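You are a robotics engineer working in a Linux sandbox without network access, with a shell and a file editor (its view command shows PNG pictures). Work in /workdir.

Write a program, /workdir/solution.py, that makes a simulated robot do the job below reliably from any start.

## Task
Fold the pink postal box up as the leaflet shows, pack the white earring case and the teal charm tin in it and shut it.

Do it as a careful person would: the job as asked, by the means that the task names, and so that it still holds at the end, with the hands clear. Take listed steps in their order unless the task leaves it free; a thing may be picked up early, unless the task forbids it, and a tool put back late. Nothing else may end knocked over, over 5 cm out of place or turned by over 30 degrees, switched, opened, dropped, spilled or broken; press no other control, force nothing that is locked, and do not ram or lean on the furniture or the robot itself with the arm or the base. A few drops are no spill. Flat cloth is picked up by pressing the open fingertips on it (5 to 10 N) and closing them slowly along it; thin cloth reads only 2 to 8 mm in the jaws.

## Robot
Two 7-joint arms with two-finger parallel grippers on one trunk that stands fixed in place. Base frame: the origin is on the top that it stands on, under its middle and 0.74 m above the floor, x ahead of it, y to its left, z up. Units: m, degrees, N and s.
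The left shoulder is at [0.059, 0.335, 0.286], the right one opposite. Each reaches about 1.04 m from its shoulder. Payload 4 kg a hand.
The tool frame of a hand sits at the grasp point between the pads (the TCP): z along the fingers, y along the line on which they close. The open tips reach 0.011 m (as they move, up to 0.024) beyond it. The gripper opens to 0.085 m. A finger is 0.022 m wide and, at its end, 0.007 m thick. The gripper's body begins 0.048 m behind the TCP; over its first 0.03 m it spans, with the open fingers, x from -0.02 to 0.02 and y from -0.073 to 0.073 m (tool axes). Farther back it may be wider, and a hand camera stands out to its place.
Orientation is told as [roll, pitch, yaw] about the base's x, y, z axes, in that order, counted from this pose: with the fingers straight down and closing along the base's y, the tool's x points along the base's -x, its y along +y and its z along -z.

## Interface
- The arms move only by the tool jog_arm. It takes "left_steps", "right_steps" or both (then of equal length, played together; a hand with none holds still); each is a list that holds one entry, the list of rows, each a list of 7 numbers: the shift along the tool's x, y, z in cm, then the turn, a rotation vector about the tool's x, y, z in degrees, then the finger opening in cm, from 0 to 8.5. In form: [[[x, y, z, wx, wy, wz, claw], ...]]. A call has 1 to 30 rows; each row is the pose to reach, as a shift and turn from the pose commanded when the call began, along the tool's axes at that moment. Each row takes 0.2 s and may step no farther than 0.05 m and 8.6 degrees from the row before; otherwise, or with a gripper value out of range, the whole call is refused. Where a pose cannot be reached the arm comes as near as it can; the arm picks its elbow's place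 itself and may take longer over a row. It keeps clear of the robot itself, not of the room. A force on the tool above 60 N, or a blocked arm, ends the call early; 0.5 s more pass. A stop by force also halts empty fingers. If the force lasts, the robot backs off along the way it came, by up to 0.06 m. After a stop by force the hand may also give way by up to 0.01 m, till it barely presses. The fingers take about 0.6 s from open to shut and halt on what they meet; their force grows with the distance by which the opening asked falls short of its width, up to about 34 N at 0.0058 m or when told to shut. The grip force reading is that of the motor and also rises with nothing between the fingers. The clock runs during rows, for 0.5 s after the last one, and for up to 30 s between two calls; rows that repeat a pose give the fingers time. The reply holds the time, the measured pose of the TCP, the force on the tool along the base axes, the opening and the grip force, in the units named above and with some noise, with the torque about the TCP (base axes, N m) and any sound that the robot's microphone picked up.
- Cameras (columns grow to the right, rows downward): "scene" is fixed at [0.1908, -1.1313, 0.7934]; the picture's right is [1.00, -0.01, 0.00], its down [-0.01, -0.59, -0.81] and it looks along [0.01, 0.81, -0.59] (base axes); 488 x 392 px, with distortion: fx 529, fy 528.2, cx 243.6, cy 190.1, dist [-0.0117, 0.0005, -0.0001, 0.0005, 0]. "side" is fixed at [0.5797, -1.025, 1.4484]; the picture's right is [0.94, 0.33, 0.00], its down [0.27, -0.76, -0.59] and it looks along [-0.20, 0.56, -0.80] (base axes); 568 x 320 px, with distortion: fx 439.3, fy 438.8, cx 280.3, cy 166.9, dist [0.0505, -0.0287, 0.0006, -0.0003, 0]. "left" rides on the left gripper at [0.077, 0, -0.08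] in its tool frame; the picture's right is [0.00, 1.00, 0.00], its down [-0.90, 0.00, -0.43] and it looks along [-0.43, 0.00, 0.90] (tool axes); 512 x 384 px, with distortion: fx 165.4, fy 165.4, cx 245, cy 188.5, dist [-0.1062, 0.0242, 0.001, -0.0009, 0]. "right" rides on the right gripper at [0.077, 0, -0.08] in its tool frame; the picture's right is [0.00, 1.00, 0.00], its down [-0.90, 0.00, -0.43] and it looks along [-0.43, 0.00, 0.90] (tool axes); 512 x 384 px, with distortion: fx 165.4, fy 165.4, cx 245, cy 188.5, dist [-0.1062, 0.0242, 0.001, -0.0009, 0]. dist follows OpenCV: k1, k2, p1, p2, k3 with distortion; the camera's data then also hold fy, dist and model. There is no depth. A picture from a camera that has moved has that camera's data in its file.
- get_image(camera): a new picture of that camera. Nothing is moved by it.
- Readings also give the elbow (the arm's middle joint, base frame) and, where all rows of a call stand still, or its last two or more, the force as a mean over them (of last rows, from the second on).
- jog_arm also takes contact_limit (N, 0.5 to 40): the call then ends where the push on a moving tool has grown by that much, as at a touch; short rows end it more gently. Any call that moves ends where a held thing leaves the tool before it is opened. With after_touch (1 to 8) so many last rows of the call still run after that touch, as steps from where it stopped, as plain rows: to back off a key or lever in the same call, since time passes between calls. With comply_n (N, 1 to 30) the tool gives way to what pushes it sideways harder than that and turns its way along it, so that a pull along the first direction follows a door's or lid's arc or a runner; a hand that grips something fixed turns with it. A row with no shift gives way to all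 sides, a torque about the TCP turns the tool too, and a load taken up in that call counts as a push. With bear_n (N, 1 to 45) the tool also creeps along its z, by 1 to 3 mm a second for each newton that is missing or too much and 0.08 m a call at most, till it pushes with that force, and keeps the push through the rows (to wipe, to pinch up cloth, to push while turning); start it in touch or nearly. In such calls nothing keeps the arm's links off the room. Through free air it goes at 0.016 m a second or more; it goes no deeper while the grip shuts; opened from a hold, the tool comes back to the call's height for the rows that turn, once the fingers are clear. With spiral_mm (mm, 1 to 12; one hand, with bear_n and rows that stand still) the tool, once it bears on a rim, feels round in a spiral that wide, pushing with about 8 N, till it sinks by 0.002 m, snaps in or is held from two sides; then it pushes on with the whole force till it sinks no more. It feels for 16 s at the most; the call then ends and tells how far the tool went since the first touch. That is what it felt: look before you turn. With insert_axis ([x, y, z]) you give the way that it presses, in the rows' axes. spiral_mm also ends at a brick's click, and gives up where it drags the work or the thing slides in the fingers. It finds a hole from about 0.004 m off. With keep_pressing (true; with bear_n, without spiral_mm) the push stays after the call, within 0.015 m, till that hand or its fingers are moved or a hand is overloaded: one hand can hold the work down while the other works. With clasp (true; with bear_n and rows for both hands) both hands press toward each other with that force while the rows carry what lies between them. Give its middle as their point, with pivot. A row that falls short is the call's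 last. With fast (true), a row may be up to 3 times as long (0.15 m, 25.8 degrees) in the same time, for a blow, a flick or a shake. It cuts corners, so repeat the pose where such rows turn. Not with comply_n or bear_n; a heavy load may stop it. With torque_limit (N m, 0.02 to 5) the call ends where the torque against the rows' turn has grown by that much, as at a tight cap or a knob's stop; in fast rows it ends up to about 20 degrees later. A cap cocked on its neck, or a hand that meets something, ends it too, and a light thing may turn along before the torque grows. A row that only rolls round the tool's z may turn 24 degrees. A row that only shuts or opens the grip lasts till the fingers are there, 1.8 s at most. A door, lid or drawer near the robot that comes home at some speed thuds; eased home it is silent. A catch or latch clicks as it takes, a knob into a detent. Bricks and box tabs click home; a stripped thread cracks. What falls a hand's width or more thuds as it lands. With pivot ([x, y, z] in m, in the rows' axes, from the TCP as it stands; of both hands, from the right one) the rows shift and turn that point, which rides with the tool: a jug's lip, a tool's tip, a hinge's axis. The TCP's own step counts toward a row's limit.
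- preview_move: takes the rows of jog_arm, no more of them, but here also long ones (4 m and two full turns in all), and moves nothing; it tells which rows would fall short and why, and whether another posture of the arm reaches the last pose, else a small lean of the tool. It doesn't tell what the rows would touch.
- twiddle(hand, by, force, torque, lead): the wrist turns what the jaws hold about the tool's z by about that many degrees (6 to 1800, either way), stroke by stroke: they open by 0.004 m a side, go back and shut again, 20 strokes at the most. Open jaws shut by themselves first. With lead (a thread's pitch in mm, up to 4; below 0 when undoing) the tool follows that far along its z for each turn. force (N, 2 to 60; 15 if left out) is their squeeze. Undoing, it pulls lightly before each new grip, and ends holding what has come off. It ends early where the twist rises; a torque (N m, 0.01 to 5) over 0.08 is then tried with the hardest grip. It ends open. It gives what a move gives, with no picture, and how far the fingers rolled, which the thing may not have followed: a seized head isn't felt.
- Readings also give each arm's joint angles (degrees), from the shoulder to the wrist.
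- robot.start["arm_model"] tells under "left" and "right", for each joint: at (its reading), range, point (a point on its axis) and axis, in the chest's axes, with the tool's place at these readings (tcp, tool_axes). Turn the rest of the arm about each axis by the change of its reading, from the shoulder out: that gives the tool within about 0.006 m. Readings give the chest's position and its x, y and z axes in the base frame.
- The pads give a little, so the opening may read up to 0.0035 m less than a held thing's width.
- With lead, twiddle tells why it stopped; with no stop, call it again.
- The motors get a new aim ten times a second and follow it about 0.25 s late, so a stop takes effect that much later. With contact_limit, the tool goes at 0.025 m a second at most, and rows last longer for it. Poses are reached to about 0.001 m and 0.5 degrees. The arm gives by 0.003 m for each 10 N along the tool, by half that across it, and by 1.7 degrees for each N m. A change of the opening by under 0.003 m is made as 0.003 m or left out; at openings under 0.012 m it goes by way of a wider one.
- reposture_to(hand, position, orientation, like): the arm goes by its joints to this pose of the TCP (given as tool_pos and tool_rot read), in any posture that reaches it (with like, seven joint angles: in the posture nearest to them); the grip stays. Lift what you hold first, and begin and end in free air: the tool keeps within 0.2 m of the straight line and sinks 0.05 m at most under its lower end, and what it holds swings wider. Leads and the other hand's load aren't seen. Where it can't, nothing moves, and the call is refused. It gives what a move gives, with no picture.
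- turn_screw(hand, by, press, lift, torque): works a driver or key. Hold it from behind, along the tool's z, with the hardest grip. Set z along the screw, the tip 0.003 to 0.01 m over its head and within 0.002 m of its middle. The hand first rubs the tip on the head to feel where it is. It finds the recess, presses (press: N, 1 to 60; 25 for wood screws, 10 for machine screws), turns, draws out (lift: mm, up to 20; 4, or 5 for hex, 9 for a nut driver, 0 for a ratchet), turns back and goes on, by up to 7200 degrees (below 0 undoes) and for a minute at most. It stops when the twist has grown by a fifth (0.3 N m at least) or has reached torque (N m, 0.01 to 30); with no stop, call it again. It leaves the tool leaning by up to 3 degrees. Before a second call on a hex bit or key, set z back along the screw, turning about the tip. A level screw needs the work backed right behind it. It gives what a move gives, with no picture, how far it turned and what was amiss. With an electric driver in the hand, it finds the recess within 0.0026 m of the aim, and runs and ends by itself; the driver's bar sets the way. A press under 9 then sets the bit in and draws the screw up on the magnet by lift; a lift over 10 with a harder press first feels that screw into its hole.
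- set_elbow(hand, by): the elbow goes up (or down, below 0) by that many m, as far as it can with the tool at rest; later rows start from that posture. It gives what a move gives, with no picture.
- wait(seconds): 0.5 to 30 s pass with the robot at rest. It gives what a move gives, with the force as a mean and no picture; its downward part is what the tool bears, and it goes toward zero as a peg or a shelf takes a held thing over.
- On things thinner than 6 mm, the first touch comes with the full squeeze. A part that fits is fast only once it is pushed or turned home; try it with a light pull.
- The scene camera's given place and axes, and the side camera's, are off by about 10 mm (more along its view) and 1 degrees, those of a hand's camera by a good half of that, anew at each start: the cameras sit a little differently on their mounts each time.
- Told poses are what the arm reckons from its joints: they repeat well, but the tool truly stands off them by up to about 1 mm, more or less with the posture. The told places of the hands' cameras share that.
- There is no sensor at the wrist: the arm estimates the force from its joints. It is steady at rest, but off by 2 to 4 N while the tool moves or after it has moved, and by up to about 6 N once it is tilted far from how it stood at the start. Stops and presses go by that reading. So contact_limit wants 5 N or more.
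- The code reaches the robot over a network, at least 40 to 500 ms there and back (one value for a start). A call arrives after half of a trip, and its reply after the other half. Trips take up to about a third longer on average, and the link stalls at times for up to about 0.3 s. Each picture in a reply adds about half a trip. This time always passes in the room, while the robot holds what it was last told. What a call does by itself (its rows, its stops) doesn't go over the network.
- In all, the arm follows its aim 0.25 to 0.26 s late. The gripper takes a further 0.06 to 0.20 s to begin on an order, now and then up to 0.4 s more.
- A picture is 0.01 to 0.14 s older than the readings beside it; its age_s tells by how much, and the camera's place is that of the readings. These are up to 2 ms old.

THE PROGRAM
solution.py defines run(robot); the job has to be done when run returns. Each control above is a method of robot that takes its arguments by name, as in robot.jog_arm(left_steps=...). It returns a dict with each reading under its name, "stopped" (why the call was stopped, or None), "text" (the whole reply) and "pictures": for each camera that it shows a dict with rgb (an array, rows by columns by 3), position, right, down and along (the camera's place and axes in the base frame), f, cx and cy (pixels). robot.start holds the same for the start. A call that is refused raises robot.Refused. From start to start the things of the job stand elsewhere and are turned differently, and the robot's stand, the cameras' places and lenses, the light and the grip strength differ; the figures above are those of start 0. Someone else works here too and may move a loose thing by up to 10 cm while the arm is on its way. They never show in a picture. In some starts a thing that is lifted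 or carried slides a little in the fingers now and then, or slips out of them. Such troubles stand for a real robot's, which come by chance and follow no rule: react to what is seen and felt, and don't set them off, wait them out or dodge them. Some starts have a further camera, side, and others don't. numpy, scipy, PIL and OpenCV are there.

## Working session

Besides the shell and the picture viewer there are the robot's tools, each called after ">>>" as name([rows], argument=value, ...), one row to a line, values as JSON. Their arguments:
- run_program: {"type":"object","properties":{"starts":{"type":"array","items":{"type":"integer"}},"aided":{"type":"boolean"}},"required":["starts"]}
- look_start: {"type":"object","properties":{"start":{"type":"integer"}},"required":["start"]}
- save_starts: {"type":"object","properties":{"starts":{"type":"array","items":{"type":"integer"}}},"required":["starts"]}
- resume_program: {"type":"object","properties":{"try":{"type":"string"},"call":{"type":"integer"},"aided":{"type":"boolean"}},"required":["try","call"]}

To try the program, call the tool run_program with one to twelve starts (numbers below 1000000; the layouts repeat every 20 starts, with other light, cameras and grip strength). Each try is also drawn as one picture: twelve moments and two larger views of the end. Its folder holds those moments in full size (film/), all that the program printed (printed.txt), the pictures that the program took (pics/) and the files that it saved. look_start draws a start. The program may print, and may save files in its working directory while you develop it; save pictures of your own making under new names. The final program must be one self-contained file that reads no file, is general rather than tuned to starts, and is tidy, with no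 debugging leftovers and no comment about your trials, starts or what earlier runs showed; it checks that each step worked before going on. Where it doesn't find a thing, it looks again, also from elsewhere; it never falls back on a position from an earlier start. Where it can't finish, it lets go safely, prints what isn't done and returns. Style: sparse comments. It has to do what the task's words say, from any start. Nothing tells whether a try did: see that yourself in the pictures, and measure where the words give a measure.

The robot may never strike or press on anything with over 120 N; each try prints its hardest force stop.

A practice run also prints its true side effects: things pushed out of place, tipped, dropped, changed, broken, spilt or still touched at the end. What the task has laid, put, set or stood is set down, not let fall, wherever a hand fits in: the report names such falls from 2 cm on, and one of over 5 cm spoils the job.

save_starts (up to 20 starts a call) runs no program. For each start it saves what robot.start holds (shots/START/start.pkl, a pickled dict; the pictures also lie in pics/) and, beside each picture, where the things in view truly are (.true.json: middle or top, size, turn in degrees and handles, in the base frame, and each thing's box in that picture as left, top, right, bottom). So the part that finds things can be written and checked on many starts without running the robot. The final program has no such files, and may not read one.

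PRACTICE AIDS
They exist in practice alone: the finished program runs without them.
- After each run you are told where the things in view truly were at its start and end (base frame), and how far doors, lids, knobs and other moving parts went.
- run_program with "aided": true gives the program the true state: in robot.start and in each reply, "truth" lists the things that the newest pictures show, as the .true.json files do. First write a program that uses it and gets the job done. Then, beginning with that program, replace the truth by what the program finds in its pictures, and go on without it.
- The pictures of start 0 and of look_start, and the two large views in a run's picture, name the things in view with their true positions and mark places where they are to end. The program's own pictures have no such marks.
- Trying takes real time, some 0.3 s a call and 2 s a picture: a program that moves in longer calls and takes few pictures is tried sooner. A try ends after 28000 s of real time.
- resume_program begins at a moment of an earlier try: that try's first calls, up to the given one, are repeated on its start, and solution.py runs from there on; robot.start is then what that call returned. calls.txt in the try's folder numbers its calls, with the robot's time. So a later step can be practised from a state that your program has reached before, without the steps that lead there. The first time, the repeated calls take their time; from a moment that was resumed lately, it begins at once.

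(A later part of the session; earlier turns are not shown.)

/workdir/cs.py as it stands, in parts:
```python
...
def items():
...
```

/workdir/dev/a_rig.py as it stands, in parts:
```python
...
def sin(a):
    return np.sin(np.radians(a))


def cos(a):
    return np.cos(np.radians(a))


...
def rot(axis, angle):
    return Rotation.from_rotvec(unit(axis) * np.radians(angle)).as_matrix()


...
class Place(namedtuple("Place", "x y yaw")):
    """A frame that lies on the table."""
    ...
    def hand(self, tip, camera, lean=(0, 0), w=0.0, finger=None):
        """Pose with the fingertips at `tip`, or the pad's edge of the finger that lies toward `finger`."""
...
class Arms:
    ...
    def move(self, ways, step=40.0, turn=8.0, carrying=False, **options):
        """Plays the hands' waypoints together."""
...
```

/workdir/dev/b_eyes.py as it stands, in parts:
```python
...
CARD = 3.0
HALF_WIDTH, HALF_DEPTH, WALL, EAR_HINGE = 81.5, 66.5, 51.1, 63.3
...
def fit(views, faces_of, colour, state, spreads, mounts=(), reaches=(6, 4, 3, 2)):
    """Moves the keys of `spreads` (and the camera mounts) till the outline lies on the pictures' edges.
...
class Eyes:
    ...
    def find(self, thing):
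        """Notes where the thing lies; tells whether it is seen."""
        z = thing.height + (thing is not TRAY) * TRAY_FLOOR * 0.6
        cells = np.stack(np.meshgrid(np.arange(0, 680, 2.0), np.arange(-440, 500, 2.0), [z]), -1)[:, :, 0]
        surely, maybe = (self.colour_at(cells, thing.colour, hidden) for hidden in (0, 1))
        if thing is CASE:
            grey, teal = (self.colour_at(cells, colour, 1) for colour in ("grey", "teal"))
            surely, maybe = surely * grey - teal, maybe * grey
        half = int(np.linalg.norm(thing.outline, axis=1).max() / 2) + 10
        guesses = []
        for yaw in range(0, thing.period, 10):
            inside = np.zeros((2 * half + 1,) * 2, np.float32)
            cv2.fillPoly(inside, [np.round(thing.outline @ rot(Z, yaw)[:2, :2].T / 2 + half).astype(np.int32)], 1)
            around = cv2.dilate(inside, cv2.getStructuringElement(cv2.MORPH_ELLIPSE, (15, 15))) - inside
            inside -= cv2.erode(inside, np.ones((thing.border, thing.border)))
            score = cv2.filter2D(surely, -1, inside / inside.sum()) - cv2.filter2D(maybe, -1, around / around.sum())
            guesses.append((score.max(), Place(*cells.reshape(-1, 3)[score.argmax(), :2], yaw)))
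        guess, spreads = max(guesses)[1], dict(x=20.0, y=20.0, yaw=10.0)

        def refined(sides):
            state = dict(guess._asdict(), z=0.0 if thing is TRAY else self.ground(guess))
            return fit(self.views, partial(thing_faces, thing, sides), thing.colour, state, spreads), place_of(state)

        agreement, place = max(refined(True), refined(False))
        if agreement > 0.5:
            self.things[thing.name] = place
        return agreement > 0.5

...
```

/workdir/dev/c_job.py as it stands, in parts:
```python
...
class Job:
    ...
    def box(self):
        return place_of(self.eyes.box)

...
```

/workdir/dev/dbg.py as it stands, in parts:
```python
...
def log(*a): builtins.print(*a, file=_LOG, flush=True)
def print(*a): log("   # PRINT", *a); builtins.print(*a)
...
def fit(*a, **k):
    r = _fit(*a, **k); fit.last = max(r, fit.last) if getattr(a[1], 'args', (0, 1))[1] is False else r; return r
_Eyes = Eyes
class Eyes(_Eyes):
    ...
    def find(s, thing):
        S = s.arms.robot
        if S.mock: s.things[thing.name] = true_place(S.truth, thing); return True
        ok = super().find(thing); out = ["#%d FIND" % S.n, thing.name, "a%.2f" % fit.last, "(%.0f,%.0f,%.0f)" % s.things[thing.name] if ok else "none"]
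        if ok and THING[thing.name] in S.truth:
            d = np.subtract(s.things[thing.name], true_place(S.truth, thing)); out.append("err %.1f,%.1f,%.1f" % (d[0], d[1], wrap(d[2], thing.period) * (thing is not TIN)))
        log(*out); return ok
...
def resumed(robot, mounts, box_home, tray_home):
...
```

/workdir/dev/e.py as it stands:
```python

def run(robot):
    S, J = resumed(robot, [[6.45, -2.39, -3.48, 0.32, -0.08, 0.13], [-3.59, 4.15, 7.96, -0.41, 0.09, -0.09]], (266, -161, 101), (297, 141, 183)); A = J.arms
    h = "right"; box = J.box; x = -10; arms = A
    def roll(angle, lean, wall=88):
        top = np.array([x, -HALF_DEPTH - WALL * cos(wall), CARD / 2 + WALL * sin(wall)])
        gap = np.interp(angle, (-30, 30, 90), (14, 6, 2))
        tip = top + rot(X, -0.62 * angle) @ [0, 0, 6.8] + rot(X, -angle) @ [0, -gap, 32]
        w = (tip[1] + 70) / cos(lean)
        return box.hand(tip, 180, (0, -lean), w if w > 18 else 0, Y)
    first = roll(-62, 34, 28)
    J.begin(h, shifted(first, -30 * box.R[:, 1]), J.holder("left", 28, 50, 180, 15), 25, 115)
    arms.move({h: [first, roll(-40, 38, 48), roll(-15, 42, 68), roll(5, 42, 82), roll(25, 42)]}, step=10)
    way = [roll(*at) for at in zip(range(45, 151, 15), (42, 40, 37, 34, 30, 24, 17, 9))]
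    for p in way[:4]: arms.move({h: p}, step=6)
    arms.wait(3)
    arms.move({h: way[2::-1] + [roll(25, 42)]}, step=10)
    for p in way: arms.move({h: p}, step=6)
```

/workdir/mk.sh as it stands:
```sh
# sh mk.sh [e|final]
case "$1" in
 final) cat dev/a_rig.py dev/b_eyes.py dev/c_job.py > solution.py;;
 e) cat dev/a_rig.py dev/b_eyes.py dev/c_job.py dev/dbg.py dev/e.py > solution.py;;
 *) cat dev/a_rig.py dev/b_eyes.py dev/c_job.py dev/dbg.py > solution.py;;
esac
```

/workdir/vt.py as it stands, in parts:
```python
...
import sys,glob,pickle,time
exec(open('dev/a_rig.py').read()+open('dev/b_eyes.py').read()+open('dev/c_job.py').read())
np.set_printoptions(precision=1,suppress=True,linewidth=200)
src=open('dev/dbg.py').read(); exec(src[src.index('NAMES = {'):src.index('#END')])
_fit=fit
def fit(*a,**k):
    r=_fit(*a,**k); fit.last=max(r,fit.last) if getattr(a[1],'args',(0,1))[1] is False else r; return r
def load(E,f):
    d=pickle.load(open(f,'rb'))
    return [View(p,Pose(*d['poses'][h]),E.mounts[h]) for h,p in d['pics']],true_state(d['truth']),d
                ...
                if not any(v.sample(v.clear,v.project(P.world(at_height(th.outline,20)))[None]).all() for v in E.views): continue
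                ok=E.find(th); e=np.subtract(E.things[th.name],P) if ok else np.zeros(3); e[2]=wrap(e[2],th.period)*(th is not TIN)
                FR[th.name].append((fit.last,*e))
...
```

View /workdir/v/f.png

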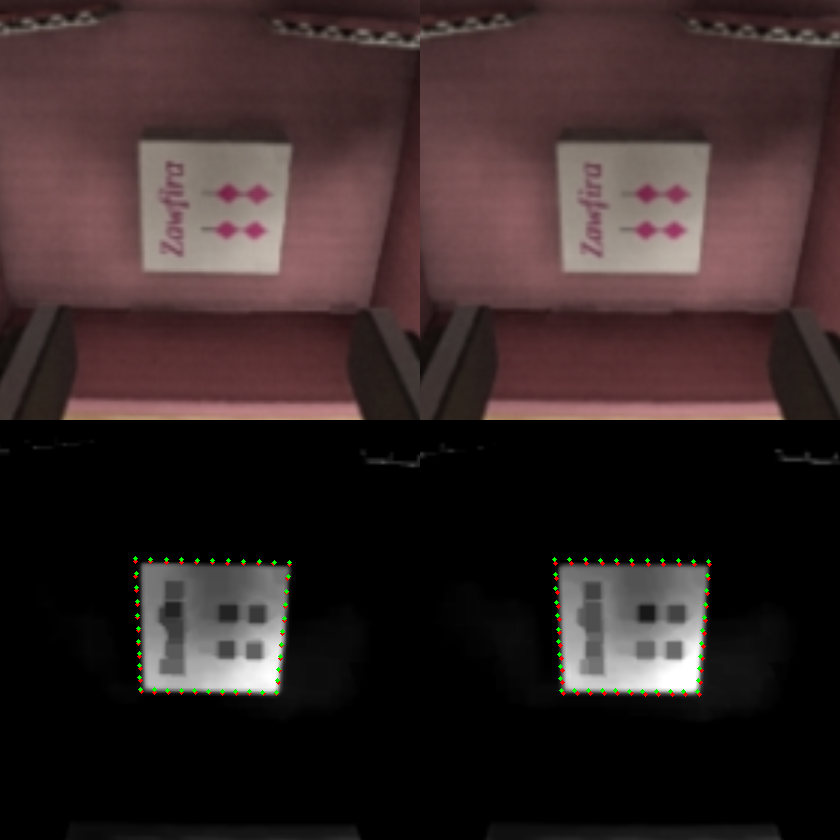

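```bash
cd /workdir && python3 - <<'E'
s=open('dev/b_eyes.py').read()
def rep(a,b):
    global s
    assert s.count(a)==1,a
    s=s.replace(a,b)
rep('''        guess, spreads = max(guesses)[1], dict(x=20.0, y=20.0, yaw=10.0)

        def refined(sides):
''','''        likeliest, spreads = max(guesses)[1], dict(x=20.0, y=20.0, yaw=10.0)

        def refined(guess, sides):
''')
rep('''        agreement, place = max(refined(True), refined(False))
''','''        starts = {likeliest, self.things.get(thing.name, likeliest)}
        agreement, place = max(refined(guess, sides) for guess in starts for sides in (True, False))
''')
open('dev/b_eyes.py','w').write(s)
for f in ('dev/dbg.py','vt.py'):
    s=open(f).read()
    rep("fit.last = max(r, fit.last) if getattr(a[1], 'args', (0, 1))[1] is False else r" if f[0]=='d' else "fit.last=max(r,fit.last) if getattr(a[1],'args',(0,1))[1] is False else r","fit.last = max(r, fit.last) if hasattr(a[1], 'args') else r")
    if f[0]=='d': rep("ok = super().find(thing);","fit.last = 0; ok = super().find(thing);")
    else: rep("ok=E.find(th);","fit.last=0; E.things.update({k:Place(*v) for k,v in d.get('things',{}).items() if k==th.name}); ok=E.find(th);")
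    open(f,'w').write(s)
import pickle
d=pickle.load(open('runs/070_start303/look191.pkl','rb')); print({k:round(float(d['box'][k]),2) for k in ('x','y','yaw')},[d['mounts'][h].round(2).tolist() for h in ('left','right')])
open('dev/e303.py','w').write(f'''
def setup(robot):
    S, J = resumed(robot, {[d['mounts'][h].round(2).tolist() for h in ('left','right')]}, (303, -97, 107), (229, 167, 102))
    J.eyes.box.update({ {k:round(float(d['box'][k]),2) for k in ('x','y','yaw')} })
    return S, J
def state(S, tag):
    T = S.truth; log("ST", tag, *("%s=%.1f" % ("".join(w[0] for w in n.split()), T[n]["now"]) for n in ("front wall", "wall top", "inner wall", "left side", "right side", "left front ear", "right front ear") if n in T), np.array(S.s["right_force"]), np.array(S.s["left_force"]), "w%.1f" % (1000 * S.s["right_gripper_width"]), "CLICK" * ("click" in S.s["text"]))
''')
E
cp dev/e303.py dev/e.py; cat >> dev/e.py <<'E'
def run(robot):
    S, J = setup(robot); h = "right"; box = J.box; x = -10; arms = J.arms
    def roll(angle, lean, wall=88):
        top = np.array([x, -HALF_DEPTH - WALL * cos(wall), CARD / 2 + WALL * sin(wall)])
        gap = np.interp(angle, (-30, 30, 90), (14, 6, 2))
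        tip = top + rot(X, -0.62 * angle) @ [0, 0, 6.8] + rot(X, -angle) @ [0, -gap, 32]
        w = (tip[1] + 70) / cos(lean)
        return box.hand(tip, 180, (0, -lean), w if w > 18 else 0, Y)
    for at in [(-62, 34, 28), (-40, 38, 48), (-15, 42, 68), (5, 42, 82), (25, 42), (45, 42), (60, 40), *zip(range(75, 151, 15), (37, 34, 30, 24, 17, 9))]:
        arms.move({h: roll(*at)}, step=8 if at[0] < 70 else 6); state(S, at[0])
E
sh mk.sh e; python3 vt.py -f runs/070_start316 runs/067_start213; grep LOOK runs/070_start316/log.txt | head -8 | cut -c1-70
```

```text
{'x': 300.3, 'y': -3.64, 'yaw': 90.64} [[2.41, -3.28, 9.75, -0.38, 0.96, -0.37], [-0.06, 3.0, -2.81, 0.11, -0.11, -0.41]]
runs/070_start316 tray 14 agree 0.98 min 0.93 rms [0.8 0.8 0.3] mean [-0.8 -0.6  0.2]
runs/070_start316 earring case 35 agree 0.98 min 0.88 rms [0.7 1.1 0.5] mean [-0.3 -0.8  0.2]
runs/070_start316 charm tin 26 agree 1.00 min 0.93 rms [1. 1. 0.] mean [-0.8 -0.9  0. ]
    
runs/067_start213 tray 6 agree 0.95 min 0.85 rms [1.  1.6 0.2] mean [-0.7 -1.1  0.1]
runs/067_start213 earring case 13 agree 0.97 min 0.95 rms [1.7 1.1 0.4] mean [-0.4 -0.7  0.1]
runs/067_start213 charm tin 16 agree 0.99 min 0.93 rms [0.9 0.5 0. ] mean [ 0.2 -0.1  0. ]
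    
#27 LOOK t=43  a0.89 (161,-152,35) err 0.2,-0.8,-0.5 [-1.4 -3.1  2.   
#59 LOOK t=102  a0.90 (234,-111,42) err 0.0,-1.1,-0.2
#69 LOOK t=122  a0.92 (253,-97,43) err 0.1,-1.5,-0.1
#81 LOOK t=145  a0.92 (298,-19,75) err 0.6,-0.8,-0.0
#91 LOOK t=164  a0.92 (300,-3,85) err 0.8,-0.8,-0.1
#102 LOOK t=185  a0.92 (300,-1,86) err 0.7,-0.7,-0.1
#124 LOOK t=217  a0.93 (301,-1,87) err 0.8,-0.5,0.3 [-2.5 -3.2  1.4  0
#139 LOOK t=257  a0.85 (301,-2,87) err 0.9,-0.3,0.2 s+:87/86 e++:0/-13
```

>>> resume_program(try="070_start303", call=172, aided=true)

```text
start 303: the program ran to its end; ended at 349 s after 16 calls; force stops 0; side effects: pb board was pushed out of place; pb box is still touched; pb box front is still touched; pb box inner is still touched; picture: runs/071_start303/film.png
truly, at the start (base frame, m): pink postal box middle [0.303, -0.097, 0.002], turned 107.0 degrees; white earring case middle [0.273, 0.176, 0.017], turned -78.0 degrees; pink postal box inside top [0.301, -0.097, 0.003], turned 107.0 degrees; teal charm tin middle [0.187, 0.158, 0.017], turned -78.0 degrees; pink postal box inner wall middle [0.445, -0.052, 0.002], turned to -0.0 degrees (shut 90.0, open 0.0); pink postal box wall top middle [0.418, -0.061, 0.002], turned to -0.0 degrees (shut 90.0, open 0.0); pink postal box front wall middle [0.391, -0.069, 0.002], turned to -0.0 degrees (shut 90.0, open 0.0); pink postal box left front ear middle [0.423, -0.171, 0.002], turned to -0.0 degrees (shut 90.0, open 0.0); pink postal box right front ear middle [0.359, 0.033, 0.002], turned to -0.0 degrees (shut 90.0, open 0.0); pink postal box left side middle [0.334, -0.199, 0.002], turned to -0.0 degrees (shut 90.0, open 0.0); pink postal box right side middle [0.271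, 0.005, 0.002], turned to -0.0 degrees (shut 90.0, open 0.0); pink postal box back wall middle [0.214, -0.124, 0.002], turned to -0.0 degrees (shut 90.0, open 0.0); pink postal box left back ear middle [0.247, -0.226, 0.002], turned to 0.0 degrees (shut 90.0, open 0.0); pink postal box right back ear middle [0.183, -0.022, 0.002], turned to 0.0 degrees (shut 90.0, open 0.0); order board middle [0.229, 0.167, 0.006], turned -78.0 degrees
truly, at the end (base frame, m): pink postal box middle [0.3, -0.004, 0.001], turned 91.0 degrees; white earring case middle [0.334, 0.239, 0.017], turned -90.0 degrees; pink postal box inside top [0.298, -0.004, 0.003], turned 91.0 degrees; teal charm tin middle [0.246, 0.238, 0.017], turned -90.0 degrees; pink postal box wall top middle [0.365, -0.003, 0.055], turned to 41.1 degrees (shut 90.0, open 0.0); pink postal box inner wall middle [0.348, -0.004, 0.037], turned to 103.7 degrees (shut 90.0, open 0.0); pink postal box front wall middle [0.367, -0.003, 0.027], turned to 88.7 degrees (shut 90.0, open 0.0); pink postal box left front ear middle [0.364, -0.058, 0.03], turned to 89.4 degrees (shut 90.0, open 0.0); pink postal box back wall middle [0.208, -0.006, 0.002], turned to 0.6 degrees (shut 90.0, open 0.0); pink postal box right back ear middle [0.207, 0.084, 0.026], turned to -11.7 degrees (shut 90.0, open 0.0); pink postal box right front ear middle [0.362, 0.051, 0.03], turned to 89.4 degrees (shut 90.0, open 0.0); pink postal box right side middle [0.298, 0.079, 0.027], turned to 84.9 degrees (shut 90.0, open 0.0); pink postal box left side middle [0.301, -0.088, 0.027], turned to 84.9 degrees (shut 90.0, open 0.0); pink postal box left back ear middle [0.21, -0.096, 0.026], turned to -12.6 degrees (shut 90.0, open 0.0);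 pink postal box lid middle [0.121, -0.007, 0.002], turned to -0.2 degrees (shut 90.0, open 0.0); pink postal box right lid wing middle [0.116, 0.089, 0.002], turned to 0.0 degrees (shut 90.0, open 0.0)
truly, parts that move: pink postal box inner wall turns from 90 (shut) to 0 (open) degrees: -0 at the start, -0 to 103.7 on the way, 103.7 at the end; pink postal box wall top turns from 90 (shut) to 0 (open) degrees: -0 at the start, -0 to 51.4 on the way, 41.1 at the end; pink postal box front wall turns from 90 (shut) to 0 (open) degrees: -0 at the start, -0 to 92.1 on the way, 88.7 at the end; pink postal box left front ear turns from 90 (shut) to 0 (open) degrees: -0 at the start, -27.8 to 144.9 on the way, 89.4 at the end; pink postal box right front ear turns from 90 (shut) to 0 (open) degrees: -0 at the start, -26.8 to 145.2 on the way, 89.4 at the end; pink postal box left side turns from 90 (shut) to 0 (open) degrees: -0 at the start, -0 to 146.2 on the way, 84.9 at the end; pink postal box right side turns from 90 (shut) to 0 (open) degrees: -0 at the start, -0 to 145.8 on the way, 84.9 at the end; pink postal box back wall turns from 90 (shut) to 0 (open) degrees: -0 at the start, -0 to 0.8 on the way, 0.6 at the end
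```

```bash
cd /workdir && d=$(ls -dt runs/* | head -1); echo $d; grep "^ST" $d/log.txt
```

```text
runs/071_start303
ST -62 fw=40.6 wt=0.5 iw=0.7 ls=83.3 rs=83.6 lfe=82.9 rfe=83.3 [-2.2  1.3  1.2] [-3.4  2.6 22.5] w0.0 
ST -40 fw=49.4 wt=0.5 iw=0.7 ls=83.3 rs=83.6 lfe=82.9 rfe=83.3 [-0.6  0.7  1. ] [-3.3  2.5 22.5] w0.0 
ST -15 fw=67.7 wt=1.9 iw=1.5 ls=82.4 rs=82.8 lfe=85.3 rfe=85.4 [0.9 1.6 0.6] [-3.3  2.4 22.2] w0.0 
ST 5 fw=82.3 wt=3.1 iw=2.6 ls=82.2 rs=82.5 lfe=88.1 rfe=88.2 [ 0.7  0.2 -0.7] [-3.4  2.4 22.4] w0.0 
ST 25 fw=90.6 wt=7.6 iw=6.2 ls=82.2 rs=82.5 lfe=90.8 rfe=90.8 [0.2 2.2 1.5] [-3.4  2.6 22.4] w0.0 
ST 45 fw=91.5 wt=18.4 iw=13.2 ls=82.0 rs=82.3 lfe=99.4 rfe=99.9 [ 1.7 -0.5  2.2] [-3.2  2.4 22.1] w31.9 
ST 60 fw=92.1 wt=33.1 iw=13.3 ls=81.9 rs=82.2 lfe=104.5 rfe=105.3 [-0.2  0.7  5.3] [-3.1  2.2 22.2] w41.5 
ST 75 fw=91.4 wt=51.4 iw=10.8 ls=81.9 rs=82.1 lfe=98.6 rfe=98.9 [-0.4  0.1  3.4] [-3.2  2.3 22.3] w46.7 
ST 90 fw=91.4 wt=51.1 iw=28.1 ls=82.1 rs=82.2 lfe=98.4 rfe=98.6 [0.4 0.1 6.5] [-3.1  2.3 22.2] w47.3 
ST 105 fw=91.2 wt=44.3 iw=53.5 ls=82.5 rs=82.5 lfe=96.7 rfe=96.8 [ 0.2 -0.9  8.8] [-3.1  2.3 22.3] w44.7 
ST 120 fw=90.8 wt=40.8 iw=75.2 ls=83.4 rs=83.4 lfe=93.9 rfe=93.9 [-0.2  1.7  7.7] [-3.2  2.1 22.1] w41.5 
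ST 135 fw=90.7 wt=38.9 iw=90.8 ls=84.1 rs=84.1 lfe=92.7 rfe=92.7 [-2.3 -2.4 10.6] [-3.1  2.1 22.1] w35.1 
ST 150 fw=88.7 wt=41.1 iw=103.2 ls=84.8 rs=84.8 lfe=89.4 rfe=89.4 [-5.9 -1.1 12.2] [-2.9  1.9 21.7] w26.1 
```

```bash
cd /workdir && ls && cat mk.sh && wc -l dev/*.py
```

```text
__pycache__
bend.py
ce.py
cs.py
data
dev
ed.py
ey.py
fv.py
j6.py
keep
kin.py
lg.sh
lk.py
mk.sh
mock.py
mockall.sh
mont.py
old
ortho.py
outl.py
pics
res.py
runs
shots
sm.py
sm.sh
solution.py
start0
tools_truth.py
topdown.py
v
vs.sh
vt.py
# sh mk.sh [e|final]
case "$1" in
 final) cat dev/a_rig.py dev/b_eyes.py dev/c_job.py > solution.py;;
 e) cat dev/a_rig.py dev/b_eyes.py dev/c_job.py dev/dbg.py dev/e.py > solution.py;;
 *) cat dev/a_rig.py dev/b_eyes.py dev/c_job.py dev/dbg.py > solution.py;;
esac
  298 dev/a_rig.py
  334 dev/b_eyes.py
  536 dev/c_job.py
  217 dev/c_job_old.py
  134 dev/dbg.py
   17 dev/e.py
   57 dev/e19.py
   60 dev/e23.py
   27 dev/e24.py
   10 dev/e27.py
    7 dev/e303.py
   16 dev/e36.py
   12 dev/head.py
   86 dev/lib0.py
 1811 total
```

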